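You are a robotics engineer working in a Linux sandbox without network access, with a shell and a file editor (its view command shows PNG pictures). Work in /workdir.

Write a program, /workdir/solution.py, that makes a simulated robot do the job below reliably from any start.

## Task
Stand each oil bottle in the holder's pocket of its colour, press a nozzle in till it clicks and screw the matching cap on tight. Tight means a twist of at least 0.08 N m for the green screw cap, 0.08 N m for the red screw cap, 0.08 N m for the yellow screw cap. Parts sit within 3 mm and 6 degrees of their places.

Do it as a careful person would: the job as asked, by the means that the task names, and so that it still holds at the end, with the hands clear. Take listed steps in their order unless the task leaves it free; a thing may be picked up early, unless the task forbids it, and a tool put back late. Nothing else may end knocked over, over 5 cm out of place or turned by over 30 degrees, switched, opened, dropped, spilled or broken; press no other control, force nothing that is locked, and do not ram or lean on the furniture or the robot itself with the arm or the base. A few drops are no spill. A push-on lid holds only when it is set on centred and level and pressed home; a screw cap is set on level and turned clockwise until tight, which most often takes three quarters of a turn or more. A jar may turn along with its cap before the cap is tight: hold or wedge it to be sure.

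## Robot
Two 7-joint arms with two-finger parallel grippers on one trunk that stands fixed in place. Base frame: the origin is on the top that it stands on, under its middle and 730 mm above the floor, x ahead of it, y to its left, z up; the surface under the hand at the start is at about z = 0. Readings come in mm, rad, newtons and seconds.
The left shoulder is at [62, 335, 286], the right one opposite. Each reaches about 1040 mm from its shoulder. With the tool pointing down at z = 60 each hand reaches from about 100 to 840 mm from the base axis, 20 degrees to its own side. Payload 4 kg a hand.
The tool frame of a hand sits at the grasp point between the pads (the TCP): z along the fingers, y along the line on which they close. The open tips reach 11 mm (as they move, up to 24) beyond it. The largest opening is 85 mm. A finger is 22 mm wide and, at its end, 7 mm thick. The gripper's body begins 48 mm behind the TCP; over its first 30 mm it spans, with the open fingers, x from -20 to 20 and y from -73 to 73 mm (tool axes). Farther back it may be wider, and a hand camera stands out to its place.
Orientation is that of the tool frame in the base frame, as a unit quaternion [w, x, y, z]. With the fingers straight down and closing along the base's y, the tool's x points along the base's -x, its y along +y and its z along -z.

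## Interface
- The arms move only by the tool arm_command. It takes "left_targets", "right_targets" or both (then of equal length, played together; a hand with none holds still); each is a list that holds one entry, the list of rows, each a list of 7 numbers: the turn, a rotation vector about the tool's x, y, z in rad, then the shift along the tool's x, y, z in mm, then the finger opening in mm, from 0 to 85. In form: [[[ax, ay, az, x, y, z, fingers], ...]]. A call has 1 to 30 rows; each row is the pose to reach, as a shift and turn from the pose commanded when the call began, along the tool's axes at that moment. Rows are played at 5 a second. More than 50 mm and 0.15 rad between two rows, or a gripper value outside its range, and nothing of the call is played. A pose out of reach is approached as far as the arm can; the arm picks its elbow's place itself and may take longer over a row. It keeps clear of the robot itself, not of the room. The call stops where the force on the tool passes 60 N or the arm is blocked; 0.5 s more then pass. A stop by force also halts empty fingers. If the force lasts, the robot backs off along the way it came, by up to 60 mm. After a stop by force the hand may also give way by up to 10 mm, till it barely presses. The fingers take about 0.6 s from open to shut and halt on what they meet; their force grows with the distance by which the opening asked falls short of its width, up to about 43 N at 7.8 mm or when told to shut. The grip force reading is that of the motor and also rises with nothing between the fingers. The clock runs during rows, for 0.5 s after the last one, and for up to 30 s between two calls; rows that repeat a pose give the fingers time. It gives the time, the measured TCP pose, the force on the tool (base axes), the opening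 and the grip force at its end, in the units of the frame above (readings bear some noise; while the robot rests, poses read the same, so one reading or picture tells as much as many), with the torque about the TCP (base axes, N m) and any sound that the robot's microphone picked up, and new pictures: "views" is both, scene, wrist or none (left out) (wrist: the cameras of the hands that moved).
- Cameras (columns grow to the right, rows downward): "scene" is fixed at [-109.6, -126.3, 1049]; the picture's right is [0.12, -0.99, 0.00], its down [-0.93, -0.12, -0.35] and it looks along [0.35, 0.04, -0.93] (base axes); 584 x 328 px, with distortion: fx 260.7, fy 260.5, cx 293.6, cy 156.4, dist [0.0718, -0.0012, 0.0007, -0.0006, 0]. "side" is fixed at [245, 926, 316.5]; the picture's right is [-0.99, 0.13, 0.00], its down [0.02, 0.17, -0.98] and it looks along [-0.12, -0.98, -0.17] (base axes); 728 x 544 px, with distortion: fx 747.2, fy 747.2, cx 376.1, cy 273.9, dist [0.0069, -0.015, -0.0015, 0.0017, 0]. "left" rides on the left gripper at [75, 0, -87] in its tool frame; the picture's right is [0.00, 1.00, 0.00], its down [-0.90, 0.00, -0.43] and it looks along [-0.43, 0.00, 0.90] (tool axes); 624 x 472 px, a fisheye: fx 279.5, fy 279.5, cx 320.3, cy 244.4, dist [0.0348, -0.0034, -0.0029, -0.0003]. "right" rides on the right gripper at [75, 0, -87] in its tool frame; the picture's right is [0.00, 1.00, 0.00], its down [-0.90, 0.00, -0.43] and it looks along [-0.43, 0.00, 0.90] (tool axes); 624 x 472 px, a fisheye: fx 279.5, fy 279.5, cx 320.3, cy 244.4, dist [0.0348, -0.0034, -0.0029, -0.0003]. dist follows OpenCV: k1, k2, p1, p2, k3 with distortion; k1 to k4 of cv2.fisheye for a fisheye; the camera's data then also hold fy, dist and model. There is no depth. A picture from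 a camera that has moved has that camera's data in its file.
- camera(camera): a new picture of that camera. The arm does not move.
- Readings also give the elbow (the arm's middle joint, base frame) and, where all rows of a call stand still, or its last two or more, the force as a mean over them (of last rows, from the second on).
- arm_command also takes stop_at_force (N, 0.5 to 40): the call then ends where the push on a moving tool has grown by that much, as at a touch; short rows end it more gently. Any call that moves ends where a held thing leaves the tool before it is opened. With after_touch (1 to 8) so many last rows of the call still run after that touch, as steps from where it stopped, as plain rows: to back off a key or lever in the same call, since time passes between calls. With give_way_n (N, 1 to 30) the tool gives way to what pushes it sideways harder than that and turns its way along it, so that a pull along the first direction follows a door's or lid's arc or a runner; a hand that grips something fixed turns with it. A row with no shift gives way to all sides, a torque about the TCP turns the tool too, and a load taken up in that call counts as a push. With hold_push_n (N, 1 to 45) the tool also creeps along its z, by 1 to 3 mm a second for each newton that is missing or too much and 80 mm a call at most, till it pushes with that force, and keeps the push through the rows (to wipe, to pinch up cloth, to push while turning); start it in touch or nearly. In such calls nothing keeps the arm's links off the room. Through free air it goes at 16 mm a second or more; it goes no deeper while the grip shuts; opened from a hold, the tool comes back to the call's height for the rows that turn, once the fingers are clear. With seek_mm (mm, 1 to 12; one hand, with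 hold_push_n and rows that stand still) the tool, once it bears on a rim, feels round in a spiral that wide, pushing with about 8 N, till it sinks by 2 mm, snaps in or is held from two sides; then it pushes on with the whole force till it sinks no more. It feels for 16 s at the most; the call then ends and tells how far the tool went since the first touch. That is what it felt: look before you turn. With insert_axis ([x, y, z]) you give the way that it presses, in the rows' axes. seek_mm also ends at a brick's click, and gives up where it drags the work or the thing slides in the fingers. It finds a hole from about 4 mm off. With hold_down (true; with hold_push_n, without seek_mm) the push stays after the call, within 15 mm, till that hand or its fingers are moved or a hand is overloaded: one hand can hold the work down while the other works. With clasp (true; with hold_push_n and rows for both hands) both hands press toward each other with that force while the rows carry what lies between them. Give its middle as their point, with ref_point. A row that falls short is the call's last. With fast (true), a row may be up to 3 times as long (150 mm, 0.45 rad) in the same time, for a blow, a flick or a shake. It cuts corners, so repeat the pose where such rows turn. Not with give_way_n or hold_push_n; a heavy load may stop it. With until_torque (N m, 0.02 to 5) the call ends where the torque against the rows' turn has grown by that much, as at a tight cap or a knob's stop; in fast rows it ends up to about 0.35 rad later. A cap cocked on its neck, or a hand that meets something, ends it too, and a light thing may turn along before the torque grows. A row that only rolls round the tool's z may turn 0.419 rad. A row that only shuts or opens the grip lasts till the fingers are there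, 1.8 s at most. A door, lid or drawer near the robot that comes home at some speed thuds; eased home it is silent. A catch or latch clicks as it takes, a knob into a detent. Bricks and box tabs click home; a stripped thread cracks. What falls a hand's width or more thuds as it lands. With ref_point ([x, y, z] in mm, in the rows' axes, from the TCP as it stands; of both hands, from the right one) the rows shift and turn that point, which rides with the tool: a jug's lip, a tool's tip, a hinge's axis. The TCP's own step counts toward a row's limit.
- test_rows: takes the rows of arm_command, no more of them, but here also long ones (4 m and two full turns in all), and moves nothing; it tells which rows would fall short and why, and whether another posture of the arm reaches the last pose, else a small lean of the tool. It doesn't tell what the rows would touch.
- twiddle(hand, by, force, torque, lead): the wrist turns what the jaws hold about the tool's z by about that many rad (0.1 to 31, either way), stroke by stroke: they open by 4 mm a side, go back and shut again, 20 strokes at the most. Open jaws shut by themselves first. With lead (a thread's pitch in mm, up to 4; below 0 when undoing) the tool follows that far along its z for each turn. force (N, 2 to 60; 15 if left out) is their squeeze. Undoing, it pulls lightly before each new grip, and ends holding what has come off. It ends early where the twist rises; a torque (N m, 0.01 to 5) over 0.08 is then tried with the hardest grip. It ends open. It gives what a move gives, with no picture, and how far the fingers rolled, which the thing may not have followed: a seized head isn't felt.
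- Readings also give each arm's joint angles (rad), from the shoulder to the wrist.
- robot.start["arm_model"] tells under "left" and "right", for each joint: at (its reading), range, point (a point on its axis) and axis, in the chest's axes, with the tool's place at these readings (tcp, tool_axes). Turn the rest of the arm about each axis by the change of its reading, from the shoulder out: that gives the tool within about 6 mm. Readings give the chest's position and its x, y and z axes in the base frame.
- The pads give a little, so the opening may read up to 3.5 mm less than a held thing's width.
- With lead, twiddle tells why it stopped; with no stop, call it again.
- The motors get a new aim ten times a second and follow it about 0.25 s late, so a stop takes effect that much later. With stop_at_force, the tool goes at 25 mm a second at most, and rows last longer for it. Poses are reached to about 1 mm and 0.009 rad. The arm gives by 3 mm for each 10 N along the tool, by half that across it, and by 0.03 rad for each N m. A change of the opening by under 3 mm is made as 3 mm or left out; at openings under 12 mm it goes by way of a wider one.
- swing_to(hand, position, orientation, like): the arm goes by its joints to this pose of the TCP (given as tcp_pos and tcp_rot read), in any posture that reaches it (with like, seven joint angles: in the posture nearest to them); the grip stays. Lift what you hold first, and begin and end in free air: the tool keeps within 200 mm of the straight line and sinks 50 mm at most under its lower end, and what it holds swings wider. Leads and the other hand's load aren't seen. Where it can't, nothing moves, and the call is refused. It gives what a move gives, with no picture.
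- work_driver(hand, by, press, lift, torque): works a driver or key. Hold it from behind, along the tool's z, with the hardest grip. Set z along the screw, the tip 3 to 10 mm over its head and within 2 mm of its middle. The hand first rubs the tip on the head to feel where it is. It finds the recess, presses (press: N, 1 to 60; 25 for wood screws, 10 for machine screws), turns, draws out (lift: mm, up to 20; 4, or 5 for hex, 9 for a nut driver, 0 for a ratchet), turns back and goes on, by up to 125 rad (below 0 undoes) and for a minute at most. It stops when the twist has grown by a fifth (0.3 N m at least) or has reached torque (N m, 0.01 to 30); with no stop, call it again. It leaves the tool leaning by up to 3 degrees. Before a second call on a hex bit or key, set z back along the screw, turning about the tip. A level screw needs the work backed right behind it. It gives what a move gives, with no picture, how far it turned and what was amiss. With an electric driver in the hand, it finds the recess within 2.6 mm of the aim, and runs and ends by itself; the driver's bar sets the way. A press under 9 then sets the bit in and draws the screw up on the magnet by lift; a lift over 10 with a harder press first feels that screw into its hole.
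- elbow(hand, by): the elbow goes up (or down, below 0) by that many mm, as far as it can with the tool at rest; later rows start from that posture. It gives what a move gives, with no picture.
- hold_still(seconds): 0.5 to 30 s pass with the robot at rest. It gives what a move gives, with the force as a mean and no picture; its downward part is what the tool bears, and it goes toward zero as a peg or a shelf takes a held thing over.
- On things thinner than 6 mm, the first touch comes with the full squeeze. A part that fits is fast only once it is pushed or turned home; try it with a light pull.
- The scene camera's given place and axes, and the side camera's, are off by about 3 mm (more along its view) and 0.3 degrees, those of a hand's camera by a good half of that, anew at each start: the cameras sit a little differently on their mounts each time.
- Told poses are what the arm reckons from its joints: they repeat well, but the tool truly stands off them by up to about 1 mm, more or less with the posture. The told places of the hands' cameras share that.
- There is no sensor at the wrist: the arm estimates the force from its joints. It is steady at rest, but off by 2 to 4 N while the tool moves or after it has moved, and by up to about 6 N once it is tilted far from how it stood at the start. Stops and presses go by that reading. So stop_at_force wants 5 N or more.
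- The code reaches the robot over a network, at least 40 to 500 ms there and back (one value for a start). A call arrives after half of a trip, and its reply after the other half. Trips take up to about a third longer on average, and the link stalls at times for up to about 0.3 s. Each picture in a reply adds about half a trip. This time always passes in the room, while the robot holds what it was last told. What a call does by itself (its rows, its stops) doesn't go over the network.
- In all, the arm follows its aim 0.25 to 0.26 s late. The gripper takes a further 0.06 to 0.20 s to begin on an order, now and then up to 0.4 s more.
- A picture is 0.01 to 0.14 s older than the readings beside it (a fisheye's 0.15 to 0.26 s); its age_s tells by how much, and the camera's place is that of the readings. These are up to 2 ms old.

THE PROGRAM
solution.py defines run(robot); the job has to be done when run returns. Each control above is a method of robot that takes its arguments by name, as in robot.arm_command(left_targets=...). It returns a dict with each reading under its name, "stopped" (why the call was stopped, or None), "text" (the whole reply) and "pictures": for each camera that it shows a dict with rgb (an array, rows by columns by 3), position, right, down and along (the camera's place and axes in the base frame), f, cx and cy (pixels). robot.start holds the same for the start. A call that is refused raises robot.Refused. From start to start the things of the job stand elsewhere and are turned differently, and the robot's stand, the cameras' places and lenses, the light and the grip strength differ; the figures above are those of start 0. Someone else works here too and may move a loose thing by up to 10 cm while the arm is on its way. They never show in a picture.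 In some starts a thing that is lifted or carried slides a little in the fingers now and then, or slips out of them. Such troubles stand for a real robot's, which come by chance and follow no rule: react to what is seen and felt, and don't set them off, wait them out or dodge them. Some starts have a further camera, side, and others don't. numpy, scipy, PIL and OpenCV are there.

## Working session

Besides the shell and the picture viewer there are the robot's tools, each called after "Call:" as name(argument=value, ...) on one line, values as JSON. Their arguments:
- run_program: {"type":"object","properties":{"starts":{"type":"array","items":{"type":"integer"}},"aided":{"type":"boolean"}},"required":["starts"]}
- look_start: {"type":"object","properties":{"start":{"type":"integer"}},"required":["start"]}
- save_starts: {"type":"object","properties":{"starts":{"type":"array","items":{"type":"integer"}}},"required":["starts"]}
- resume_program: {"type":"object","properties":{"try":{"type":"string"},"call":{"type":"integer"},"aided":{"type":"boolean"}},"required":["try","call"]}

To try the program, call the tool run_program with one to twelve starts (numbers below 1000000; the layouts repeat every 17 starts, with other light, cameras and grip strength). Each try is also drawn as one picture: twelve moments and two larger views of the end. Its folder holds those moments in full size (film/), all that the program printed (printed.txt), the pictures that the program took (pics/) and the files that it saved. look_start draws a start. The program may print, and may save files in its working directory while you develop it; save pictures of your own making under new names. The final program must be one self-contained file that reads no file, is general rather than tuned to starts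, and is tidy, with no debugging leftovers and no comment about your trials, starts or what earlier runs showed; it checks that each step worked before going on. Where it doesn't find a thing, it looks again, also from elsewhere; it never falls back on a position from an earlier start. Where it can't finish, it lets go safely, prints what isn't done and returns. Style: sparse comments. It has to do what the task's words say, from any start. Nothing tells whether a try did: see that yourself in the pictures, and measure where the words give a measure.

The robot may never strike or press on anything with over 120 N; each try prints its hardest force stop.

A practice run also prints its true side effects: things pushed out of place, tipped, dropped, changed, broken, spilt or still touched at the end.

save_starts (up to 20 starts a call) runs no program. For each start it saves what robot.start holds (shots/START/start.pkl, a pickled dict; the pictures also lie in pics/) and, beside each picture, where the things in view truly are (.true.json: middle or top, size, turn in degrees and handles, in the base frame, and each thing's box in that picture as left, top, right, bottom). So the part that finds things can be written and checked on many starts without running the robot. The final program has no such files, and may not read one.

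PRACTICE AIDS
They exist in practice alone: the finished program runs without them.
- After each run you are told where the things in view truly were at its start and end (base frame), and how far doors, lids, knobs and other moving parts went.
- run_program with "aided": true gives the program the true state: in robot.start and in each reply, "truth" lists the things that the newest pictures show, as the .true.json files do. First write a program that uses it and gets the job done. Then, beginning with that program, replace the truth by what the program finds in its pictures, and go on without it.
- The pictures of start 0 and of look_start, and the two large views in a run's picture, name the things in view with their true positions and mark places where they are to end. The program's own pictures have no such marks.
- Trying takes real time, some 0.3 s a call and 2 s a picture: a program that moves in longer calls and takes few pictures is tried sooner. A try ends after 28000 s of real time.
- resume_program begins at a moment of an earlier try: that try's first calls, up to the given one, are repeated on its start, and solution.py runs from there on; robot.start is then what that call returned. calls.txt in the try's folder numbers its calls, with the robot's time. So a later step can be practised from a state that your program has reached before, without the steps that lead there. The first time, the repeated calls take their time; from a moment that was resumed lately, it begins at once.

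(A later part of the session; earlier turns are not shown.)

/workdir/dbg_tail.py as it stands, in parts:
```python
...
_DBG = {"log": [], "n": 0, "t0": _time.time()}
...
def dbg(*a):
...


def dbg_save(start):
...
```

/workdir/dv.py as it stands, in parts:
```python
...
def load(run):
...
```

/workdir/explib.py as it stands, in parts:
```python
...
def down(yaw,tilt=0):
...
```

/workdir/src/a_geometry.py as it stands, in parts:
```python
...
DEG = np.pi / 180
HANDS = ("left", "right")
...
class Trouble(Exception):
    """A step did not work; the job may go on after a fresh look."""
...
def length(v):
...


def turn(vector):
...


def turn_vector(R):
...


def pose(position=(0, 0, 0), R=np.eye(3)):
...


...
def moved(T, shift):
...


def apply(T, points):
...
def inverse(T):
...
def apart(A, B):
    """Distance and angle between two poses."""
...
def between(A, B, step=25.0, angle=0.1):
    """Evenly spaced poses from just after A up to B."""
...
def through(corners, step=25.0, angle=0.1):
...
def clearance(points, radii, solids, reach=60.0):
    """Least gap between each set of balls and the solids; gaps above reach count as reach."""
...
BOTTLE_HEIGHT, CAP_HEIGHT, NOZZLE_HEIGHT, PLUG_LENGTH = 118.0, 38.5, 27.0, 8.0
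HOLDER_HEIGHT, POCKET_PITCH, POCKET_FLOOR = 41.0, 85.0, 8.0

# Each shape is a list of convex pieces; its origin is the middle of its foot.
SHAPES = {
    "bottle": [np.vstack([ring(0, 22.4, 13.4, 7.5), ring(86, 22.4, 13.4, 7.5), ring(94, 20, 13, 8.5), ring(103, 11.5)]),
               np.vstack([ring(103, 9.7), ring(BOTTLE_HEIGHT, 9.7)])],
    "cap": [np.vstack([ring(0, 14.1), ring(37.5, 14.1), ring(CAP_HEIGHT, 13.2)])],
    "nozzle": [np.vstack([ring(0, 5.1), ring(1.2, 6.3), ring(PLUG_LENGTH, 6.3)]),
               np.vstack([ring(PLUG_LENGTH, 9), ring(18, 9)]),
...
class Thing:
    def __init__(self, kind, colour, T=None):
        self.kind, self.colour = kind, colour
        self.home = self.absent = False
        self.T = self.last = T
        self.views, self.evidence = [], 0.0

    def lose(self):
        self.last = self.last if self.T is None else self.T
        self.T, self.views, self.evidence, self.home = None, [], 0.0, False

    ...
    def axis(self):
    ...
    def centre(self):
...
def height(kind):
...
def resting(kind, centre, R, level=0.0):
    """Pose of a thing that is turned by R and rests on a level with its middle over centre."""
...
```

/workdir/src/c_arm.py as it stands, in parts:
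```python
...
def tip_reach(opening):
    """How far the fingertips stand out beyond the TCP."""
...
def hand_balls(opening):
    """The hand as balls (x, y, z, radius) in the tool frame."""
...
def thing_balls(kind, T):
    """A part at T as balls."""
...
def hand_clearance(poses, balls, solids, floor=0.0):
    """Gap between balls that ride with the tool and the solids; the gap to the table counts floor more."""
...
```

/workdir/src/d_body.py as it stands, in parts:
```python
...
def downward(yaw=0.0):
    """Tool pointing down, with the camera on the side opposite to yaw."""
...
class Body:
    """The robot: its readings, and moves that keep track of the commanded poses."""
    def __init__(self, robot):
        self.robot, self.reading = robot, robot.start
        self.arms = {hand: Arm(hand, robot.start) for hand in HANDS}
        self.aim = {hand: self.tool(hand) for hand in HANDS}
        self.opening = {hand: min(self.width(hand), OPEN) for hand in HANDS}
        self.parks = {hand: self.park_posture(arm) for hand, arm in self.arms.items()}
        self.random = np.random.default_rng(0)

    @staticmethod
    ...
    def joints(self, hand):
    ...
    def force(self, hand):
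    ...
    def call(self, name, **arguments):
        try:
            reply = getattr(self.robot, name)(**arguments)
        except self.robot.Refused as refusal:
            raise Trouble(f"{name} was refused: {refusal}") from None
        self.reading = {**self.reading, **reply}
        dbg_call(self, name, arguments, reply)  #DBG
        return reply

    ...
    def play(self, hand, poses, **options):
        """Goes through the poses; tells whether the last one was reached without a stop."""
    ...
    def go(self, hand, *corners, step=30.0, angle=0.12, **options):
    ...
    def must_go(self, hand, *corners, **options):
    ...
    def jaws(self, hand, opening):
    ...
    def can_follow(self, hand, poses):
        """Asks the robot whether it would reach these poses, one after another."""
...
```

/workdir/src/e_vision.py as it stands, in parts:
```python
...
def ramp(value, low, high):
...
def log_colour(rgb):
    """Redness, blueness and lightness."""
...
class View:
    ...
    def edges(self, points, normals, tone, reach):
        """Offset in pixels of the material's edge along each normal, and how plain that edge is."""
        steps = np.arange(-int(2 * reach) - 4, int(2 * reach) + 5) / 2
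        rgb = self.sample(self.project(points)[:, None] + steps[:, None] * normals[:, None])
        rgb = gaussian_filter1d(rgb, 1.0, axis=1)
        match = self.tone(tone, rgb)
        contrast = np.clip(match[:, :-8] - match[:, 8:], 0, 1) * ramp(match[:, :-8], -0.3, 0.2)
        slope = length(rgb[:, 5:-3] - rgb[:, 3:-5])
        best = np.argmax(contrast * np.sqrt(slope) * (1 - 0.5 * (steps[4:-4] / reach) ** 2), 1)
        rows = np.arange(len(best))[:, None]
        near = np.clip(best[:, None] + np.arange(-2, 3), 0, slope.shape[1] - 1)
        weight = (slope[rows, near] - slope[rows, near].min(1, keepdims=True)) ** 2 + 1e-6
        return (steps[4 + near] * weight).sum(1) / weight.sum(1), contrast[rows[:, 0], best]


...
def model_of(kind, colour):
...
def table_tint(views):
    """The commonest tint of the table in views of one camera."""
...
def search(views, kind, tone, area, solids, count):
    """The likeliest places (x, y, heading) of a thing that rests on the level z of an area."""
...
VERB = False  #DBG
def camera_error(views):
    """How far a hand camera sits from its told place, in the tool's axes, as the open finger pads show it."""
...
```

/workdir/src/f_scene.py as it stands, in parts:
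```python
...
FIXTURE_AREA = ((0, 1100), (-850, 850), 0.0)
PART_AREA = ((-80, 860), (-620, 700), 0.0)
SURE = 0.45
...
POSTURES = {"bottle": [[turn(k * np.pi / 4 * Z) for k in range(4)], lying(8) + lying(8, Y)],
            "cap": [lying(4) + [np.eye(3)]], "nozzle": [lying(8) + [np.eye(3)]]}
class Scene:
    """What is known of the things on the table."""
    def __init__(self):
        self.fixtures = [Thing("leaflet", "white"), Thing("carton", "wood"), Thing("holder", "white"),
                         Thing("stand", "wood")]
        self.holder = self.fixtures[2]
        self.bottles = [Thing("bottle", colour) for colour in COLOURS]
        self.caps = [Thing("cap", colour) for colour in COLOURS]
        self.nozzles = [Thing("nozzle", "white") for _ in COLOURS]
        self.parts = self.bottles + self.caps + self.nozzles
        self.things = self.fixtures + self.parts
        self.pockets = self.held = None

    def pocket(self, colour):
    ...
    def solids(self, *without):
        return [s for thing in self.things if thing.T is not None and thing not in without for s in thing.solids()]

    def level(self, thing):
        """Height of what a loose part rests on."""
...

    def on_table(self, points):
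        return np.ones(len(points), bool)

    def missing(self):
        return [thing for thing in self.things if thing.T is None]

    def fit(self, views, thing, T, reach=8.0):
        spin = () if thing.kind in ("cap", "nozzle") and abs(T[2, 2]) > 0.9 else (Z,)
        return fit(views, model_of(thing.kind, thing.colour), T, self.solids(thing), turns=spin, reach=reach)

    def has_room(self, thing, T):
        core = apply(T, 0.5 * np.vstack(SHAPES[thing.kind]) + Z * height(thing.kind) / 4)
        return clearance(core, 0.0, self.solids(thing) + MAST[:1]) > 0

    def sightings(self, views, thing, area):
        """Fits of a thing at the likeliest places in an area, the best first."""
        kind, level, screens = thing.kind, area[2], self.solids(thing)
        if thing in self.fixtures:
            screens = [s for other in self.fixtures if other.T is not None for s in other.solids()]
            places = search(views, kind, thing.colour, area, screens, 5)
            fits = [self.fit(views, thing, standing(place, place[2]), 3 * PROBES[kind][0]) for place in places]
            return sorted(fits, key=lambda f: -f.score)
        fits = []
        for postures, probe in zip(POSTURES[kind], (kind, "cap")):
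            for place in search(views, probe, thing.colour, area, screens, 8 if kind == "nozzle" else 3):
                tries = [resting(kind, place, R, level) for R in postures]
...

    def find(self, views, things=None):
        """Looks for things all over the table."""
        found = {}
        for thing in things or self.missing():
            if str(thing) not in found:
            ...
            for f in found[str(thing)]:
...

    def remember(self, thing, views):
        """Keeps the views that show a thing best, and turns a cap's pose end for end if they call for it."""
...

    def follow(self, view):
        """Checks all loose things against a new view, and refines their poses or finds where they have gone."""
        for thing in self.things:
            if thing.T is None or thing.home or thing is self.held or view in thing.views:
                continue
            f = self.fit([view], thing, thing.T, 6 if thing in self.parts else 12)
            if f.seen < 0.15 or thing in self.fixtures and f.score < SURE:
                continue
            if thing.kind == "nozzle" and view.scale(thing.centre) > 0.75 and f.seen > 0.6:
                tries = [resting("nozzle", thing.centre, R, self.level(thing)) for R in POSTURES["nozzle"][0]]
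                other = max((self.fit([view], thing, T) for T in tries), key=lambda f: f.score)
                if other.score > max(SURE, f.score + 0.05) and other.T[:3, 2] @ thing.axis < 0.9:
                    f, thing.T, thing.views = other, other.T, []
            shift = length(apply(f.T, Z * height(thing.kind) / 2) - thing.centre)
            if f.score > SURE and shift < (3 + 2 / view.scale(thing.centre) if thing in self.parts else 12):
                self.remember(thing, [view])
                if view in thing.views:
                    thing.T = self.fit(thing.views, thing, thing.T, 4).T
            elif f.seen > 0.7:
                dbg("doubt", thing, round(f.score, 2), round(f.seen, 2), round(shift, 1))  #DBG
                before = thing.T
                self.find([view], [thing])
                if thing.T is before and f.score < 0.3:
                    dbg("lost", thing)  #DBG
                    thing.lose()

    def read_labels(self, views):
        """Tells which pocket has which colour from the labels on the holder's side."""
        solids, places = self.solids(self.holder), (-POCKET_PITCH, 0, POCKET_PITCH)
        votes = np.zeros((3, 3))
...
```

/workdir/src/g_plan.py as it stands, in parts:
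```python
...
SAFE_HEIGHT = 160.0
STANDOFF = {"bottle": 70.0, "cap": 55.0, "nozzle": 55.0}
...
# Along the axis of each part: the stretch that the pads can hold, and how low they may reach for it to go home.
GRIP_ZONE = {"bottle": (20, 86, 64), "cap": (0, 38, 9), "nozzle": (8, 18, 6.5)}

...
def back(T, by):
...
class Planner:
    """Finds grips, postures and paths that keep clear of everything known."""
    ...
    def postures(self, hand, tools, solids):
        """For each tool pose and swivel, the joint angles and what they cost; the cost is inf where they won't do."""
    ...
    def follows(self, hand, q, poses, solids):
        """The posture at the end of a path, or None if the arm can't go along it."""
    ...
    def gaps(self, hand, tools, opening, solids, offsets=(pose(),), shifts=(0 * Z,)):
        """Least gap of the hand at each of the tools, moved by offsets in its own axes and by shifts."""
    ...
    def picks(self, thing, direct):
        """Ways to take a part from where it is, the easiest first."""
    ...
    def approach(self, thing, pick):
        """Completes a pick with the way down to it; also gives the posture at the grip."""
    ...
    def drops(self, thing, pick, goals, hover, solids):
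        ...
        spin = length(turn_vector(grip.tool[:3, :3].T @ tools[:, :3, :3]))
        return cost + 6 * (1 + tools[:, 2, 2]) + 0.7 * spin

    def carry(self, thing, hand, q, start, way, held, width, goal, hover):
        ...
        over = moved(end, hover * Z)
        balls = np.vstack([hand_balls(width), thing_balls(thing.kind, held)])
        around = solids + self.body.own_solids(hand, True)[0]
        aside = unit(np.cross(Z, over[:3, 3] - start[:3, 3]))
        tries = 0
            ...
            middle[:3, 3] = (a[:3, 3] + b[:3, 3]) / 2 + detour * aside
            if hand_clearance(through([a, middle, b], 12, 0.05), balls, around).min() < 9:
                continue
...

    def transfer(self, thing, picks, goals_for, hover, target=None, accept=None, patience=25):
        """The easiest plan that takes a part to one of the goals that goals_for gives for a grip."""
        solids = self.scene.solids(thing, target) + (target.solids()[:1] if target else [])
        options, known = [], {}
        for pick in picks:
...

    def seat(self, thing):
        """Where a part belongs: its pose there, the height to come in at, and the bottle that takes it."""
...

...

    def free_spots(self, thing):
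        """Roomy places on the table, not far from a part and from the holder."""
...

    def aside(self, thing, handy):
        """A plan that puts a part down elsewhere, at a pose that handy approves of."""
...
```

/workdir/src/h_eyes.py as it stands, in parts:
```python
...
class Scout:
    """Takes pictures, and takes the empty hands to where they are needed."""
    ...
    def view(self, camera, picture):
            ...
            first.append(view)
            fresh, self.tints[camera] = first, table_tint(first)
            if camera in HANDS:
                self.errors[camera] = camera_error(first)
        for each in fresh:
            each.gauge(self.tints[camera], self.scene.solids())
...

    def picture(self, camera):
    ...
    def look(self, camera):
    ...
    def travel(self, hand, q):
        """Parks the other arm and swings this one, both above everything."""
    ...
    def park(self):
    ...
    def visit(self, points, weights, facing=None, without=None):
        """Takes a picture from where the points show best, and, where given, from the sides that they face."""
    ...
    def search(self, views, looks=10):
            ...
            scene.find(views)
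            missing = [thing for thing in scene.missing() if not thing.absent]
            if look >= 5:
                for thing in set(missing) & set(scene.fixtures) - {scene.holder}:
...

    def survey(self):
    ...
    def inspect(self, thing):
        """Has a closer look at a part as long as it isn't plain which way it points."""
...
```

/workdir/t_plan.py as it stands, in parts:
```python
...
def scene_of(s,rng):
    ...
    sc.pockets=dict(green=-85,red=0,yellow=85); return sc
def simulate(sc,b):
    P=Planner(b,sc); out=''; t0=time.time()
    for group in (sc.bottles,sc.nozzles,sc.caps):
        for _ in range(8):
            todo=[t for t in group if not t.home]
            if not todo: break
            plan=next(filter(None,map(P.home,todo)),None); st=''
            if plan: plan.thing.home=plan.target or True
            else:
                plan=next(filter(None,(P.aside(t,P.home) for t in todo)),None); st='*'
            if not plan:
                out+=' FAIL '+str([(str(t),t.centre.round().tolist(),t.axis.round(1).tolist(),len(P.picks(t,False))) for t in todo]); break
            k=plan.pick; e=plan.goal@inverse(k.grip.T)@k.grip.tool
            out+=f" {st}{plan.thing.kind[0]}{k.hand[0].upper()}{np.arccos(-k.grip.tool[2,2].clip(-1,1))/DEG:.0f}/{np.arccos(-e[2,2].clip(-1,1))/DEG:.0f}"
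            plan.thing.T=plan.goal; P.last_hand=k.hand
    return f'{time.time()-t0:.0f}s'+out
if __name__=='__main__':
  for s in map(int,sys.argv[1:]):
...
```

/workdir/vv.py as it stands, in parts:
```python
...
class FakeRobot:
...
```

```bash
cd /workdir
python3 - <<'E'
def sub(f,*pairs):
    s=open(f).read()
    for a,b in pairs:
        assert s.count(a)==1,(f,a,s.count(a))
        s=s.replace(a,b)
    open(f,'w').write(s)
sub('src/a_geometry.py',
("HOLDER_HEIGHT, POCKET_PITCH, POCKET_FLOOR = 41.0, 85.0, 8.0\n",
 "HOLDER_HEIGHT, POCKET_PITCH, POCKET_FLOOR = 41.0, 85.0, 8.0\n# Height of a part's foot over the foot of its bottle.\nNOZZLE_HOME, CAP_LOOSE, CAP_TIGHT = 111.0, 109.0, 103.0\n"),
("""        self.home = self.absent = False
        self.T = self.last = T
        self.views, self.evidence = [], 0.0
""","""        self.T = self.last = T
        self.views, self.evidence = [], 0.0
        self.seat, self.done, self.absent, self.failures = None, False, False, 0
"""),
("self.T, self.views, self.evidence, self.home = None, [], 0.0, False","self.T, self.views, self.evidence, self.seat, self.done = None, [], 0.0, None, False"),
)
sub('src/d_body.py',
("        self.random = np.random.default_rng(0)\n","        self.random, self.sounds = np.random.default_rng(0), \"\"\n"),
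("        self.reading = {**self.reading, **reply}\n","        self.reading = {**self.reading, **reply}\n        self.sounds += str(reply.get(\"heard\", \"\"))\n"),
)
sub('src/e_vision.py',
("""        match = self.tone(tone, rgb)
        contrast = np.clip(match[:, :-8] - match[:, 8:], 0, 1) * ramp(match[:, :-8], -0.3, 0.2)
""","""        if tone == "any":
            colour = log_colour(rgb) * (2.0, 2.0, 1.5)
            contrast = np.clip(length(colour[:, :-8] - colour[:, 8:]) - 0.1, 0, 1)
        else:
            match = self.tone(tone, rgb)
            contrast = np.clip(match[:, :-8] - match[:, 8:], 0, 1) * ramp(match[:, :-8], -0.3, 0.2)
"""),
)
s=open('src/f_scene.py').read()
a=s.index("    def on_table("); b=s.index("    def has_room(")
s=s[:a]+'''    def on_table(self, points):
        """Which points lie well between things that stand on the table."""
        feet = [apply(thing.T, SHAPES[thing.kind][0]) for thing in self.fixtures if thing.T is not None]
        feet = np.vstack(feet + [(60, 380, 0), (60, -380, 0)])
        hull = cv2.convexHull(feet[feet[:, 2] < 1, :2].astype(np.float32))
        return np.array([cv2.pointPolygonTest(hull, (float(x), float(y)), True) > 15 for x, y, _ in points])

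    def missing(self):
        return [thing for thing in self.things if thing.T is None and not thing.absent]

    def riders(self, bottle):
        return [part for part in self.nozzles + self.caps if part.seat is bottle]

    def shift(self, thing, T):
        for rider in self.riders(thing):
            rider.T = T @ inverse(thing.T) @ rider.T
        thing.T = T

    def fit(self, views, thing, T, reach=8.0, known=False):
        """A nozzle that is known to be there may, in a shadow, be darker than the table."""
        spin = () if thing.kind in ("cap", "nozzle") and abs(T[2, 2]) > 0.9 else (Z,)
        tone = "any" if known and thing.kind == "nozzle" else thing.colour
        return fit(views, model_of(thing.kind, tone), T, self.solids(thing), turns=spin, reach=reach)

'''+s[b:]
a=s.index("    def find("); b=s.index("    def remember(")
s=s[:a]+'''    def find(self, views, things=None, area=None):
        """Looks for things in an area, or all over the table."""
        found = {}
        for thing in things or self.missing():
            if str(thing) not in found:
                found[str(thing)] = self.sightings(views, thing, area or (PART_AREA if thing in self.parts else FIXTURE_AREA))
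                dbg(thing, [(round(f.score, 2), round(f.seen, 1)) for f in found[str(thing)]]) if VERB else 0  #DBG
            for f in found[str(thing)]:
                doubted = sum(length(f.T[:3, 3] - place) < 30 for name, place in self.ghosts if name == str(thing))
                needed = SURE + 0.12 * (thing.kind == "nozzle") + 0.08 * doubted
                if f.score > needed and f.seen > 0.55 and self.has_room(thing, f.T):
                    thing.T, thing.views, thing.evidence = f.T, [], 0.0
                    self.remember(thing, views)
                    dbg("found", thing, thing.centre.round(1), thing.axis.round(2), round(f.score, 2), round(f.seen, 1))  #DBG
                    break

'''+s[b:]
a=s.index("    def follow("); b=s.index("    def read_labels(")
s=s[:a]+'''    def follow(self, view):
        """Checks all things against a new view, and refines their poses or finds where they have gone."""
        for thing in self.things:
            if thing.T is None or thing is self.held or view in thing.views or thing.seat in self.bottles:
                continue
            loose, scale = thing in self.parts and not thing.seat, view.scale(thing.centre)
            f = self.fit([view], thing, thing.T, 6 if thing in self.parts else 12)
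            if f.seen < 0.15:
                continue
            if thing.kind == "nozzle" and scale > 0.75 and f.seen > 0.6:
                tries = [resting("nozzle", thing.centre, R, self.level(thing)) for R in POSTURES["nozzle"][0]]
                other = max((self.fit([view], thing, T) for T in tries), key=lambda f: f.score)
                if other.score > max(0.65, f.score + 0.08) and other.T[:3, 2] @ thing.axis < 0.9:
                    f, thing.T, thing.views = other, other.T, []
            shift = length(apply(f.T, Z * height(thing.kind) / 2) - thing.centre)
            if f.score > SURE and shift < (3 + 2 / scale if thing in self.parts else 12):
                self.remember(thing, [view])
                if view in thing.views:
                    self.shift(thing, self.fit(thing.views, thing, thing.T, 4).T)
            elif loose and f.seen > 0.7 and self.fit([view], thing, thing.T, 2, True).score < SURE:
                dbg("doubt", thing, round(f.score, 2), round(f.seen, 2), round(shift, 1))  #DBG
                before, (x, y, _) = thing.T, thing.centre
                self.find([view], [thing], ((x - 130, x + 130), (y - 130, y + 130), 0.0))
                if thing.T is before and f.score < 0.3:
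                    dbg("lost", thing)  #DBG
                    self.ghosts.append((str(thing), before[:3, 3]))
                    thing.lose()

'''+s[b:]
s=s.replace("        self.pockets = self.held = None\n","        self.pockets, self.held, self.ghosts = None, None, []\n")
open('src/f_scene.py','w').write(s)

sub('src/g_plan.py',
('"nozzle": (8, 18, 6.5)','"nozzle": (8, 18, 9)'),
("""        balls = np.vstack([hand_balls(width), thing_balls(thing.kind, held)])
""","""        balls = np.vstack([hand_balls(width), thing_balls(thing.kind, held)])
        roomy = np.vstack([hand_balls(width), thing_balls(thing.kind, held) + (0, 0, 0, 8)])
"""),
("if hand_clearance(through([a, middle, b], 12, 0.05), balls, around).min() < 9:","if hand_clearance(through([a, middle, b], 12, 0.05), roomy, around).min() < 9:"),
("return cost + 6 * (1 + tools[:, 2, 2]) + 0.7 * spin","return cost + 6 * (1 + tools[:, 2, 2]) + 0.7 * spin"),
)
s=open('src/g_plan.py').read()
a=s.index("    def seat("); b=s.index("    def free_spots(")
s=s[:a]+'''    def target(self, thing):
        """What takes a part, or None if that isn't ready for it."""
        scene = self.scene
        if thing.kind == "bottle":
            return scene.holder
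        if thing.kind == "nozzle":
            return next((b for b in scene.bottles if b.done and not scene.riders(b)), None)
        return next((b for b in scene.bottles if b.colour == thing.colour and any(n.done for n in scene.riders(b))), None)

    def home(self, thing, target):
        """A plan that takes a part to its place in one go."""
        if thing.kind == "bottle":
            seat, hover = self.scene.pocket(thing.colour), HOLDER_HEIGHT - POCKET_FLOOR + 16
        else:
            rise, hover = (CAP_LOOSE, 44.0) if thing.kind == "cap" else (NOZZLE_HOME, 22.0)
            seat = target.T @ pose(rise * Z)

        def goals(grip):
            spins = range(0, 360, 15) if thing.kind != "bottle" else (0, 180) if grip.width < 40 else (90, 270)
            return [seat @ pose(R=turn(spin * DEG * Z)) for spin in spins]

        return self.transfer(thing, self.picks(thing, True), goals, hover, target)

    def from_above(self, bottle, level, opening):
        """A hand and its posture well above a bottle, from which it can go down to a level and turn freely."""
        body, solids = self.body, self.scene.solids(bottle, *self.scene.riders(bottle))
        tools = np.array([pose(np.append(bottle.centre[:2], level), downward(a * DEG)) for a in range(0, 360, 30)])
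        options = []
        for hand in HANDS:
            q, cost = self.postures(hand, tools, solids)
            cost += 0.3 * np.abs(q - body.joints(hand)).max(-1) + np.abs(q[..., 6]) / 2
            cost += length(bottle.centre - body.arms[hand].shoulder) / 150
            cost += 40 / np.maximum(self.gaps(hand, tools, opening, solids), 0.1)[:, None]
            options += [(cost[i, k], hand, tools[i], q[i, k]) for i, k in np.argwhere(np.isfinite(cost))]
        for _, hand, tool, q in sorted(options, key=lambda option: option[0])[:12]:
            high = pose(np.append(tool[:2, 3], SAFE_HEIGHT + 65), tool[:3, :3])
            q = self.follows(hand, q, [tool, *between(tool, high)], solids)
            if q is not None:
                return hand, q
        raise Trouble(f"no hand can reach the top of the {bottle}")

'''+s[b:]
s=s.replace("""        solids = self.scene.solids(thing, target) + (target.solids()[:1] if target else [])
""","""        solids = self.scene.solids(thing)
        if target in self.scene.bottles:
            solids = self.scene.solids(thing, target, *self.scene.riders(target)) + target.solids()[:1]
""")
open('src/g_plan.py','w').write(s)

sub('src/h_eyes.py',
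("""            fresh, self.tints[camera] = first, table_tint(first)
            if camera in HANDS:
                self.errors[camera] = camera_error(first)
""","""            fresh, self.tints[camera] = first, table_tint(first)
            if camera in HANDS:
                self.errors[camera] = camera_error(first) if body.width(camera) > OPEN - 1 else np.zeros(3)
"""),
("            missing = [thing for thing in scene.missing() if not thing.absent]\n","            missing = scene.missing()\n"),
)
E
cat > src/i_job.py <<'E'


# ---------------------------------------------------------------- the job

TWIST, PITCH = 0.2, 3.0
PATIENCE = 8


class Job:
    def __init__(self, robot):
        self.body, self.scene = Body(robot), Scene()
        self.planner = Planner(self.body, self.scene)
        self.scout = Scout(self.body, self.scene, self.planner)

    def lower(self, hand, end, beyond=5.0):
        """Goes down until the hand meets something; tells how far above the end that was."""
        body = self.body
        for _ in range(4):
            before = body.tool(hand)[2, 3]
            arrived = body.go(hand, moved(end, -beyond * Z), step=4, stop_at_force=6)
            left = body.tool(hand)[2, 3] - end[2, 3]
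            if arrived or left < 7 or before - body.tool(hand)[2, 3] < 2.5:
                break
        dbg("lower", round(left, 1))  #DBG
        return left

    def feel(self, hand):
        """Feels round for the opening that the held part should go into."""
        body = self.body
        body.play(hand, [body.aim[hand]] * 10, hold_push_n=12, seek_mm=4, insert_axis=(-body.aim[hand][2, :3]).tolist())

    def push(self, hand, limit):
        """Pushes down, harder and harder, until something clicks; tells how far the hand sank."""
        body = self.body
        start, rest = body.tool(hand), body.force(hand)[2]
        for _ in range(12):
            if self.clicked() or body.force(hand)[2] - rest > limit:
                break
            if not body.play(hand, [moved(body.aim[hand], -2.2 * Z)] * 3):
                break
        sunk = start[2, 3] - body.tool(hand)[2, 3]
        body.go(hand, pose(body.tool(hand)[:3, 3], start[:3, :3]))
        dbg("push", round(sunk, 1), self.clicked())  #DBG
        return sunk

    def clicked(self):
        return "snap" in self.body.sounds or "click" in self.body.sounds

    def keep_hold(self, hand):
        """Makes sure that the part is still between the fingers."""
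        thing = self.scene.held
        if self.body.width(hand) < 3:
            thing.T, self.scene.held = self.body.tool(hand), None
            thing.lose()
            self.body.call("hold_still", seconds=3.0)
            raise Trouble(f"the {thing} slipped out of the {hand} hand")

    def let_go(self, plan, T):
        body, hand = self.body, plan.pick.hand
        body.jaws(hand, plan.pick.grip.width + 12)
        plan.thing.T, plan.thing.views, self.scene.held = T, [], None
        body.go(hand, back(body.aim[hand], STANDOFF[plan.thing.kind]), step=15)

    def take(self, plan):
        """Grips a part and lifts it; gives the pose in which the hand took it."""
        body, scene, scout = self.body, self.scene, self.scout
        thing, pick = plan.thing, plan.pick
        hand, standoff = pick.hand, STANDOFF[thing.kind]
        planned = {other: other.T for other in scene.parts if other.T is not None}

        def corrected():
            for other, T in planned.items():
                if other.T is None or apart(other.T, T)[0] > 8 or other is thing and apart(other.T, T)[1] > 0.3:
                    raise Trouble(f"the {other} is not where it was")
            return thing.T @ inverse(planned[thing]) @ pick.grip.tool

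        scout.travel(hand, pick.q)
        scout.look(hand)
        tool = corrected()
        body.opening[hand] = pick.opening
        path = through([body.aim[hand], pick.high, back(tool, standoff)], 30)
        if not body.can_follow(hand, np.concatenate([path, through([path[-1], tool, path[-1]]), plan.path])):
            self.planner.refused.append(pick.grip.tool)
            raise Trouble(f"the {hand} arm can't make that move")
        if not body.play(hand, path):
            raise Trouble(f"the {hand} hand was stopped on its way")
        view = scout.look(hand)
        corrected()
        close = max((scene.fit([view], thing, thing.T, 3, known) for known in (False, True)), key=lambda f: f.score)
        dbg("close", thing, round(close.score, 2), round(close.seen, 2), (close.T - thing.T)[:3, 3].round(1), (close.T - planned[thing])[:3, 3].round(1))  #DBG
        if close.score > SURE and close.seen > 0.4:
            thing.T = close.T
        tool = corrected()
        body.must_go(hand, back(tool, standoff))
        for _ in range(2):
            if body.go(hand, tool, step=5, stop_at_force=8) or apart(body.tool(hand), tool)[0] < 2.5:
                body.jaws(hand, 0)
                break
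        dbg("width", body.width(hand), pick.grip.width)  #DBG
        if abs(body.width(hand) - pick.grip.width) > 3.5 or body.opening[hand] > 0:
            body.jaws(hand, pick.opening)
            body.go(hand, back(tool, standoff), step=15)
            thing.lose()
            raise Trouble(f"the {hand} hand missed the {thing}")
        scene.held = thing
        return tool

    def in_hand(self, hand, thing, held):
        """Measures how a part sits in the fingers, starting from how it should."""
        view = self.scout.picture(hand)
        model, axes = model_of(thing.kind, "any" if thing.kind == "nozzle" else thing.colour), view.tool[:3, :3].T
        f = fit([view], model, view.tool @ held, self.scene.solids(thing), axes[::2], axes[1:2], 6)
        dbg_hand(self, view, thing, held, f)  #DBG
        return f._replace(T=inverse(view.tool) @ f.T)

    def put_back(self, plan, tool):
        """Takes a part back the way it came and leaves it where it lay."""
        body, hand = self.body, plan.pick.hand
        trail = [moved(tool, 15 * Z), back(tool, STANDOFF[plan.thing.kind]), *plan.path]
        nearest = min(range(len(trail)), key=lambda k: np.dot(apart(trail[k], body.aim[hand]), (1, 200)))
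        body.go(hand, *trail[nearest::-1], step=20)
        self.keep_hold(hand)
        self.lower(hand, tool, 1.0)
        self.let_go(plan, plan.thing.T)
        self.scout.look(hand)

    def move(self, plan):
        """Carries out a plan; a part that doesn't go in is put back."""
        body, thing, hand = self.body, plan.thing, plan.pick.hand
        dbg("=====", thing, hand, "to", plan.target, "tilts", *(round(np.arccos(-T[2, 2].clip(-1, 1)) / DEG) for T in (plan.pick.grip.tool, plan.path[-1])))  #DBG
        tool = self.take(plan)
        held = inverse(plan.pick.grip.tool) @ plan.pick.grip.T
        try:
            self.in_hand(hand, thing, held)  #DBG
            for poses in (through([tool, moved(tool, 15 * Z), back(plan.pick.grip.tool, STANDOFF[thing.kind])], 15), plan.path):
                arrived = body.play(hand, poses)
                self.keep_hold(hand)
                if not arrived:
                    raise Trouble(f"the {hand} hand was stopped with the {thing}")
                self.in_hand(hand, thing, held)  #DBG
            end = plan.goal @ inverse(held)
            body.sounds = ""
            place = {"bottle": self.stand, "nozzle": self.plug, "cap": self.set_on}[thing.kind]
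            (place if plan.target else self.set_down)(plan, end)
        except Trouble:
            if self.scene.held:
                self.keep_hold(hand)
                if apart(body.aim[hand], plan.goal @ inverse(held))[0] < plan.hover + 10:
                    body.go(hand, moved(body.aim[hand], Z * max(plan.path[-1][2, 3] - body.aim[hand][2, 3], 1)), step=10)
                self.put_back(plan, tool)
            raise

    def set_down(self, plan, end):
        self.lower(plan.pick.hand, end, 2.0)
        self.keep_hold(plan.pick.hand)
        self.let_go(plan, plan.goal)
        self.scout.look(plan.pick.hand)

    def insert(self, plan, end, slack):
        """Lowers a part into or over its seat, and feels for the way where it catches on an edge."""
        hand = plan.pick.hand
        for _ in range(3):
            left = self.lower(hand, end)
            self.keep_hold(hand)
            if left < slack:
                return
            if plan.thing.kind == "cap" and left > 25:
                plan.thing.T, plan.thing.evidence = plan.thing.T @ pose(Z * CAP_HEIGHT, turn(np.pi * Y)), 1.0
                raise Trouble(f"the {plan.thing} is upside down")
            self.feel(hand)
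            end = pose(np.append(self.body.aim[hand][:2, 3], end[2, 3]), end[:3, :3])
        raise Trouble(f"the {plan.thing} won't go in")

    def stand(self, plan, end):
        bottle, hand = plan.thing, plan.pick.hand
        self.insert(plan, end, 12)
        self.let_go(plan, plan.goal)
        bottle.seat = plan.target
        self.scout.look(hand)

    def plug(self, plan, end):
        body, nozzle, hand = self.body, plan.thing, plan.pick.hand
        self.insert(plan, end, 11)
        if self.push(hand, 16) < 1.5 and not self.clicked():
            self.feel(hand)
        self.keep_hold(hand)
        self.push(hand, 40)
        if not self.clicked() and body.tool(hand)[2, 3] - end[2, 3] > 4:
            raise Trouble(f"the {nozzle} won't go in")
        self.let_go(plan, plan.goal)
        nozzle.seat, nozzle.done, plan.target.views = plan.target, self.clicked(), []
        self.scout.look(hand)

    def set_on(self, plan, end):
        self.insert(plan, end, 5)
        self.let_go(plan, plan.goal)
        plan.thing.seat, plan.target.views = plan.target, []
        self.scout.look(plan.pick.hand)

    def hover(self, bottle, level, opening):
        """Brings a hand straight over a bottle; gives the hand and its pose at that level."""
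        body = self.body
        hand, q = self.planner.from_above(bottle, level, opening)
        self.scout.travel(hand, q)
        if body.opening[hand] < 40:
            body.jaws(hand, 45)
        self.scout.look(hand)
        body.jaws(hand, opening)
        return hand, pose(np.append(bottle.centre[:2], level), body.aim[hand][:3, :3])

    def confirm(self, bottle):
        """Makes sure that a bottle stands in its pocket."""
        for _ in range(2):
            if not bottle.views:
                self.scout.visit(apply(bottle.T, [BOTTLE_HEIGHT * Z]), np.ones(1), without=bottle)
        if not bottle.views or length(bottle.T[:3, 3] - self.scene.pocket(bottle.colour)[:3, 3]) > 7:
            bottle.lose()
            raise Trouble(f"the {bottle} is not in its pocket")
        bottle.done = True

    def press(self, nozzle):
        """Presses a nozzle home with the tips of the shut fingers."""
        body, bottle = self.body, nozzle.seat
        hand, end = self.hover(bottle, bottle.T[2, 3] + NOZZLE_HOME + NOZZLE_HEIGHT + tip_reach(0), 0)
        body.sounds = ""
        body.must_go(hand, moved(end, 20 * Z))
        left = self.lower(hand, end, 7.0)
        if left > -4:
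            left -= self.push(hand, 46)
        body.go(hand, moved(end, 30 * Z), step=10)
        bottle.views = []
        if left < -4:
            nozzle.lose()
            raise Trouble(f"the nozzle is not on the {bottle}")
        if not self.clicked() and (left > 1.5 or nozzle.failures < 3):
            raise Trouble(f"the nozzle on the {bottle} did not click")
        nozzle.done = True

    def twiddle(self, hand, by):
        """Turns the cap under the hand; tells how far, and whether the twist asked for was reached."""
        body = self.body
        reply = body.call("twiddle", hand=hand, by=by, force=20, torque=TWIST, lead=PITCH * np.sign(by))
        body.aim[hand], body.opening[hand] = body.tool(hand), body.width(hand)
        return abs(reply["fingers rolled"]), "torque asked" in (reply["stopped"] or "")

    def screw(self, cap):
        """Turns a cap until it is tight, then feels whether it has gone all the way down."""
        body, bottle = self.body, cap.seat
        hand, grip = self.hover(bottle, bottle.T[2, 3] + CAP_LOOSE + CAP_HEIGHT, 44)
        body.must_go(hand, moved(grip, 32 * Z))
        if self.lower(hand, grip, 0.0) > 4:
            raise Trouble(f"the fingers don't pass the {cap}")
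        body.jaws(hand, 0)
        width = body.width(hand)
        body.jaws(hand, 38)
        if abs(width - 28) > 4:
            cap.lose()
            raise Trouble(f"the {cap} is not on its bottle")
        tight = False
        for by in (14, 3, 3, 3):
            rolled, stopped = self.twiddle(hand, by)
            tight = stopped and rolled < 0.8
            if tight:
                break
        touch = pose(np.append(grip[:2, 3], bottle.T[2, 3] + CAP_TIGHT + CAP_HEIGHT + tip_reach(0)), body.aim[hand][:3, :3])
        body.must_go(hand, moved(touch, 16 * Z), step=15)
        body.jaws(hand, 0)
        proud = self.lower(hand, touch)
        body.go(hand, moved(touch, 25 * Z), step=10)
        if not tight or abs(proud) > 2.5:
            raise Trouble(f"the {cap} is not yet tight")
        cap.T, cap.done = bottle.T @ pose(CAP_TIGHT * Z), True

    def look_again(self):
        """Finds whatever has gone missing."""
        scene, scout = self.scene, self.scout
        scout.rise(self.planner.last_hand or HANDS[0])
        views = [scout.look(self.planner.last_hand or HANDS[0])]
        scene.find(views)
        if scene.missing():
            scout.park()
            scout.search(views + [scout.picture("scene")])
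        for thing in scene.missing():
            thing.absent = True

    def choose(self, parts):
        """A plan that takes one of the parts home or, failing that, makes this easier."""
        planner, scene = self.planner, self.scene
        for part in parts:
            plan = planner.home(part, planner.target(part))
            if plan:
                return plan
        for part in parts:
            plan = planner.aside(part, lambda thing: planner.home(thing, planner.target(thing)))
            if plan:
                return plan
        for part in parts:
            near = [other for other in scene.parts if other is not part and other.T is not None and not other.seat]
            for other in sorted(near, key=lambda other: length(other.centre - part.centre))[:3]:
                plan = planner.aside(other, lambda _: planner.picks(part, False)) if length(other.centre - part.centre) < 130 else None
                if plan:
                    return plan

    def clear_holder(self):
        """Moves away parts that would be out of reach once the bottles stand in the holder."""
        scene, planner = self.scene, self.planner
        future = [s for bottle in scene.bottles for s in bottle.solids(scene.pocket(bottle.colour))]
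        future += [s for cap in scene.caps for s in cap.solids(scene.pocket(cap.colour) @ pose(CAP_TIGHT * Z))]

        def handy(part):
            scene.expected = future
            try:
                return any(planner.approach(part, pick)[0] for pick in planner.picks(part, False)[:6] if pick.cost < 14)
            finally:
                scene.expected = []

        for part in scene.nozzles + scene.caps:
            if part.T is not None and part.failures < 3 and clearance(part.centre[None, None], 0, future, 150)[0] < 110:
                if not handy(part):
                    self.part = part
                    self.scout.inspect(part)
                    plan = planner.aside(part, handy) if part.T is not None else None
                    if plan:
                        self.move(plan)
                        return True
        return False

    def advance(self):
        """Does the next thing that needs doing; tells whether there was one."""
        scene, planner = self.scene, self.planner
        if scene.missing():
            self.look_again()
        if not any(bottle.seat for bottle in scene.bottles) and self.clear_holder():
            return True
        for group, finish in ((scene.bottles, self.confirm), (scene.nozzles, self.press), (scene.caps, self.screw)):
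            parts = [p for p in group if not p.done and p.T is not None and p.failures < PATIENCE]
            parts = sorted((p for p in parts if p.seat or planner.target(p)), key=lambda p: (not p.seat, p.failures))
            if not parts:
                continue
            self.part = parts[0]
            if parts[0].seat:
                finish(parts[0])
                return True
            for part in parts:
                self.scout.inspect(part)
            if not scene.missing():
                plan = self.choose(parts)
                if plan is None:
                    parts[0].lose()
                    parts[0].failures += 2
                    raise Trouble(f"no way to take the {parts[0]}")
                self.part = plan.thing
                self.move(plan)
            return True
        return False

    def work(self):
        scene = self.scene
        self.scout.survey()
        for thing in scene.missing():
            thing.absent = True
        if scene.pockets is None:
            raise Trouble("the holder and its labels were not found")
        for _ in range(80):
            self.part = None
            try:
                if not self.advance():
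                    return
            except Trouble as trouble:
                print(f"{trouble}; trying again")
                if self.part:
                    self.part.failures += 1

    def unfinished(self):
        scene = self.scene
        for bottle in scene.bottles:
            done = {part.kind for part in scene.riders(bottle) + [bottle] if part.done}
            for kind, step in (("bottle", "is not in its pocket"), ("nozzle", "has no nozzle clicked in"),
                               ("cap", "has no cap screwed tight")):
                if kind not in done:
                    yield f"the {bottle} {step}"


def run(robot):
    job = Job(robot)
    dbg_begin(job)  #DBG
    for step in (job.work, job.scout.park):
        try:
            step()
        except Trouble as trouble:
            print(trouble)
        except Exception: dbg_crash()  #DBG
    left = list(job.unfinished())
    print("Not done: " + "; ".join(left) if left else "All three bottles are in place, plugged and capped.")
    dbg_end(job)  #DBG
E
python3 - <<'E'
s=open('/workdir/src/f_scene.py').read()
s=s.replace("self.pockets, self.held, self.ghosts = None, None, []","self.pockets, self.held, self.ghosts, self.expected = None, None, [], []")
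s=s.replace("""        return [s for thing in self.things if thing.T is not None and thing not in without for s in thing.solids()]""",
"""        there = [thing for thing in self.things if thing.T is not None and thing not in without]
        return [solid for thing in there for solid in thing.solids()] + self.expected""")
open('/workdir/src/f_scene.py','w').write(s)
E
cat >> dbg_tail.py <<'E'


import sys as _sys, traceback as _tb
_NAMES = {"amla": "green", "hibiscus": "red", "sesame": "yellow"}


def dbg_begin(job):
    _DBG["out"], _DBG["start"] = _sys.stdout, dict(job.body.robot.start)
    _sys.stdout = open("out.txt", "w", buffering=1)
    np.set_printoptions(suppress=True, precision=2)


def dbg_crash():
    _tb.print_exc(file=_sys.stdout)


def dbg_truth(body, thing, near):
    ts = [t for t in body.reading.get("truth") or [] if thing.kind in t["name"] and "stand" not in t["name"]
          and thing.colour in (t["name"].split()[0], _NAMES.get(t["name"].split()[0]))]
    return min(ts, key=lambda t: length(t["centre"] - near), default=None)


def dbg_hand(job, view, thing, held, f):
    mid = Z * height(thing.kind) / 2
    inv = inverse(view.tool)
    c0, c1 = apply(held, mid), apply(inv @ f.T, mid)
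    rot = turn_vector((inv @ f.T)[:3, :3] @ held[:3, :3].T)[1] / DEG
    t = dbg_truth(job.body, thing, apply(view.tool, c0))
    tr = "" if t is None else f"TRUE {(apply(inv, t['centre']) - c0).round(1)} tilt {t['tilt']} (expected {np.arccos(np.clip((view.tool @ held)[2, 2], -1, 1)) / DEG:.0f})"
    dbg("hand", thing, "fit", (c1 - c0).round(1), round(rot, 1), round(f.score, 2), round(f.seen, 2), tr)
    _DBG["log"][-1]["held"] = (thing.kind, thing.colour, held, t)


def dbg_end(job):
    _sys.stdout.close()
    _sys.stdout = _DBG["out"]
    dbg_save(_DBG["start"])
    lines = [l.strip() for l in open("out.txt") if not l.startswith("  ")]
    print(" | ".join(lines)[-600:], f"| real {_time.time() - _DBG['t0']:.0f}")
E
python3 - <<'E'
s=open('/workdir/t_plan.py').read()
a=s.index('def simulate'); b=s.index("if __name__")
s=s[:a]+'''def simulate(sc,b):
    job=Job(b.robot); job.scene=sc; P=job.planner=Planner(job.body,sc); out=['']; t0=time.time()
    def move(plan):
        k=plan.pick; e=plan.goal@inverse(k.grip.T)@k.grip.tool; t=plan.thing
        out[0]+=f" {'' if plan.target else '*'}{t.kind[0]}{k.hand[0].upper()}{np.arccos(-k.grip.tool[2,2].clip(-1,1))/DEG:.0f}/{np.arccos(-e[2,2].clip(-1,1))/DEG:.0f}"
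        t.T=plan.goal; t.seat=plan.target; t.done=bool(plan.target); P.last_hand=k.hand
        if t.kind=='cap' and t.done: out[0]+=P.from_above(t.seat,155,44)[0][0]
    job.move=move; job.scout.inspect=lambda t:0
    try:
        for _ in range(20):
            if not job.advance(): break
    except Trouble as e: out[0]+=' FAIL '+str(e)
    return f'{time.time()-t0:.0f}s'+out[0]
'''+s[b:]
open('/workdir/t_plan.py','w').write(s)
E
python3 build.py; (timeout 560 python3 t_plan.py 0 1 2 3 4 5 6 7 8 > v/p1.txt 2>&1 & timeout 560 python3 t_plan.py 9 10 11 12 13 14 15 16 > v/p2.txt 2>&1; wait); cat v/p1.txt v/p2.txt
```

```text
0 10s bR10/10 bR10/10 bR10/10 nR30/60 nR30/60 *nL20/20 nL51/40 cL33/60l cL18/80l *cL18/18 cR33/60r
1 5s bL10/10 bL0/0 bL0/0 nL20/70 nR50/40 nR20/70 cR40/50r cR33/60r cR30/60r
2 17s bR10/10 bR10/10 bL0/0 nL16/80 nL16/80 FAIL no way to take the white nozzle
3 8s bR0/0 bR0/0 bR10/10 nL20/70 nL20/70 *nL10/10 nL20/70 cR30/60r cL40/50l cL10/80r
4 15s bR20/20 bR20/20 bL0/0 nR10/80 nL20/70 FAIL no way to take the white nozzle
5 7s bR10/10 bL30/30 bR0/0 nR10/80 nL20/70 *nL51/51 nL30/60 cL30/60l cL30/60l cL20/70l
6 6s bR20/20 bL10/10 bL0/0 nL20/70 nL20/70 *nL0/0 nL20/70 cR20/70l cR33/60r cR30/60r
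7 7s bR20/20 bR0/0 bR20/20 nR20/70 nR16/80 nR20/70 cR30/60r cL40/50l cL20/70l
8 38s bR0/0 bL40/40 bR10/10 nR60/30 *nR10/10 nR20/70 *nR16/16 nR20/70 cR10/80r cR30/60r cR40/50r
9 13s bL20/20 bL10/10 bL10/10 nL20/70 nR16/80 *nL0/0 nL20/70 cR50/40r cL20/70r *cL0/0 cL42/50l
10 7s bR0/0 bR0/0 bR10/10 nL20/70 *nL0/0 nL20/70 *nL20/20 nL10/80 cR20/70r cL30/60l cL30/60r
11 3s bR30/30 bR10/10 bR20/20 nR10/80 nR16/80 FAIL no way to take the white nozzle
12 9s bR0/0 bR0/0 bR0/0 nR20/70 nR20/70 *nR15/15 nR20/70 cR40/50r cR25/70r *cR10/10 cR33/60r
13 9s bL30/30 bL40/40 bL0/0 nL20/70 nR16/80 *nR10/10 nR20/70 cR40/50r cR25/70l cL25/70l
14 5s bR0/0 bR0/0 bL10/10 nL20/70 nL20/70 nR16/80 cR40/50r cR33/60r cL42/50l
15 7s bR10/10 bR0/0 bR10/10 nR50/40 nL20/70 *nL10/10 nL10/80 cL20/70l cL18/80r FAIL no way to take the green cap
16 4s bR0/0 bR0/0 bR10/10 nL20/70 nL20/70 nR20/70 cR33/60l cL40/50l cL20/70l
```

```bash
cd /workdir
cat > t_stage.py <<'E'
__name__='x'
exec(open('/workdir/t_plan.py').read())
for s in map(int,sys.argv[1:]):
    b=Body(FakeRobot(dv.pickle.load(open(f'shots/{s%17}/start.pkl','rb')))); sc=scene_of(s%17,np.random.default_rng(s)); P=Planner(b,sc)
    future=[x for bt in sc.bottles for x in bt.solids(sc.pocket(bt.colour))]+[x for c in sc.caps for x in c.solids(sc.pocket(c.colour)@pose(CAP_TIGHT*Z))]
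    print('layout',s,'holder',sc.holder.centre.round(),[(t.colour[0],t.centre[:2].round().tolist()) for t in sc.bottles])
    for t in sc.nozzles+sc.caps:
        d=clearance(t.centre[None,None],0,future,150)[0]
        if d<110:
            now=P.picks(t,False); sc.expected=future; fut=P.picks(t,False); ok=[P.approach(t,p)[0] is not None for p in fut[:6]]; sc.expected=[]
            print('  ',t,apply(inverse(sc.holder.T),t.centre).round(),(t.axis@sc.holder.T[:3,:3]).round(1),round(d),'now',len(now),[round(p.cost,1) for p in now[:2]],'future',len(fut),[round(p.cost,1) for p in fut[:2]],ok)
E
python3 t_stage.py 2 4 11 15
```

```text
layout 2 holder [ 260. -120.   20.] [('g', [193.0, 300.0]), ('r', [300.0, 94.0]), ('y', [103.0, -120.0])]
   white nozzle [149.  30.   9.] [ 0.7 -0.7  0. ] 46 now 0 [] future 0 [] []
   white nozzle [-40.  89.   9.] [ 0.9 -0.5  0. ] 78 now 377 [np.float64(4.2), np.float64(4.2)] future 272 [np.float64(4.2), np.float64(4.2)] [True, True, True, True, True, True]
   white nozzle [  67. -121.    9.] [ 0.8 -0.6  0. ] 107 now 30 [np.float64(7.8), np.float64(7.8)] future 21 [np.float64(7.8), np.float64(7.8)] [False, True, False, True, False, True]
   red cap [170. -59.  14.] [-0.1  1.   0. ] 79 now 85 [np.float64(4.8), np.float64(5.2)] future 67 [np.float64(4.8), np.float64(5.2)] [True, True, True, True, True, True]
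   yellow cap [  2. -63.  14.] [-0.6  0.8  0. ] 48 now 51 [np.float64(8.0), np.float64(8.1)] future 6 [np.float64(8.0), np.float64(8.4)] [True, True, True, True, True, True]
layout 4 holder [260.  80.  20.] [('g', [86.0, 207.0]), ('r', [298.0, 399.0]), ('y', [389.0, 446.0])]
   white nozzle [17. 57.  9.] [-0.7 -0.7  0. ] 43 now 0 [] future 0 [] []
   white nozzle [ -71. -104.    9.] [-1.  -0.3  0. ] 89 now 213 [np.float64(4.1), np.float64(4.3)] future 126 [np.float64(4.1), np.float64(4.3)] [True, True, True, True, True, True]
layout 11 holder [260. 180.  20.] [('g', [350.0, 486.0]), ('r', [183.0, 264.0]), ('y', [327.0, 386.0])]
   white nozzle [-46. 116.   9.] [ 0.1 -1.   0. ] 104 now 282 [np.float64(4.0), np.float64(4.1)] future 183 [np.float64(4.0), np.float64(4.1)] [True, True, True, True, True, True]
   white nozzle [115. -90.   9.] [0.9 0.4 0. ] 77 now 221 [np.float64(4.3), np.float64(4.5)] future 168 [np.float64(4.3), np.float64(4.5)] [True, True, True, True, True, True]
   white nozzle [-2. 49.  9.] [-0.6  0.8  0. ] 35 now 0 [] future 0 [] []
   yellow cap [136.  95.  14.] [-0.9  0.5  0. ] 87 now 522 [np.float64(3.6), np.float64(3.7)] future 459 [np.float64(3.6), np.float64(3.7)] [True, True, True, True, True, True]
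layout 15 holder [260. -20.  20.] [('g', [157.0, 228.0]), ('r', [257.0, 315.0]), ('y', [104.0, 49.0])]
   white nozzle [   4. -120.    9.] [-1.   0.2  0. ] 105 now 108 [np.float64(5.7), np.float64(5.9)] future 84 [np.float64(5.7), np.float64(5.9)] [True, True, True, True, True, True]
   green cap [76. 56. 14.] [ 0.9 -0.4  0. ] 42 now 0 [] future 0 [] []
   red cap [179. -76.  14.] [-0.3  1.   0. ] 96 now 327 [np.float64(3.6), np.float64(3.6)] future 216 [np.float64(3.6), np.float64(3.6)] [True, True, True, True, True, True]
   yellow cap [196. -15.  14.] [-1.   0.1  0. ] 88 now 312 [np.float64(5.2), np.float64(5.2)] future 111 [np.float64(5.2), np.float64(5.3)] [True, True, True, True, True, True]
```

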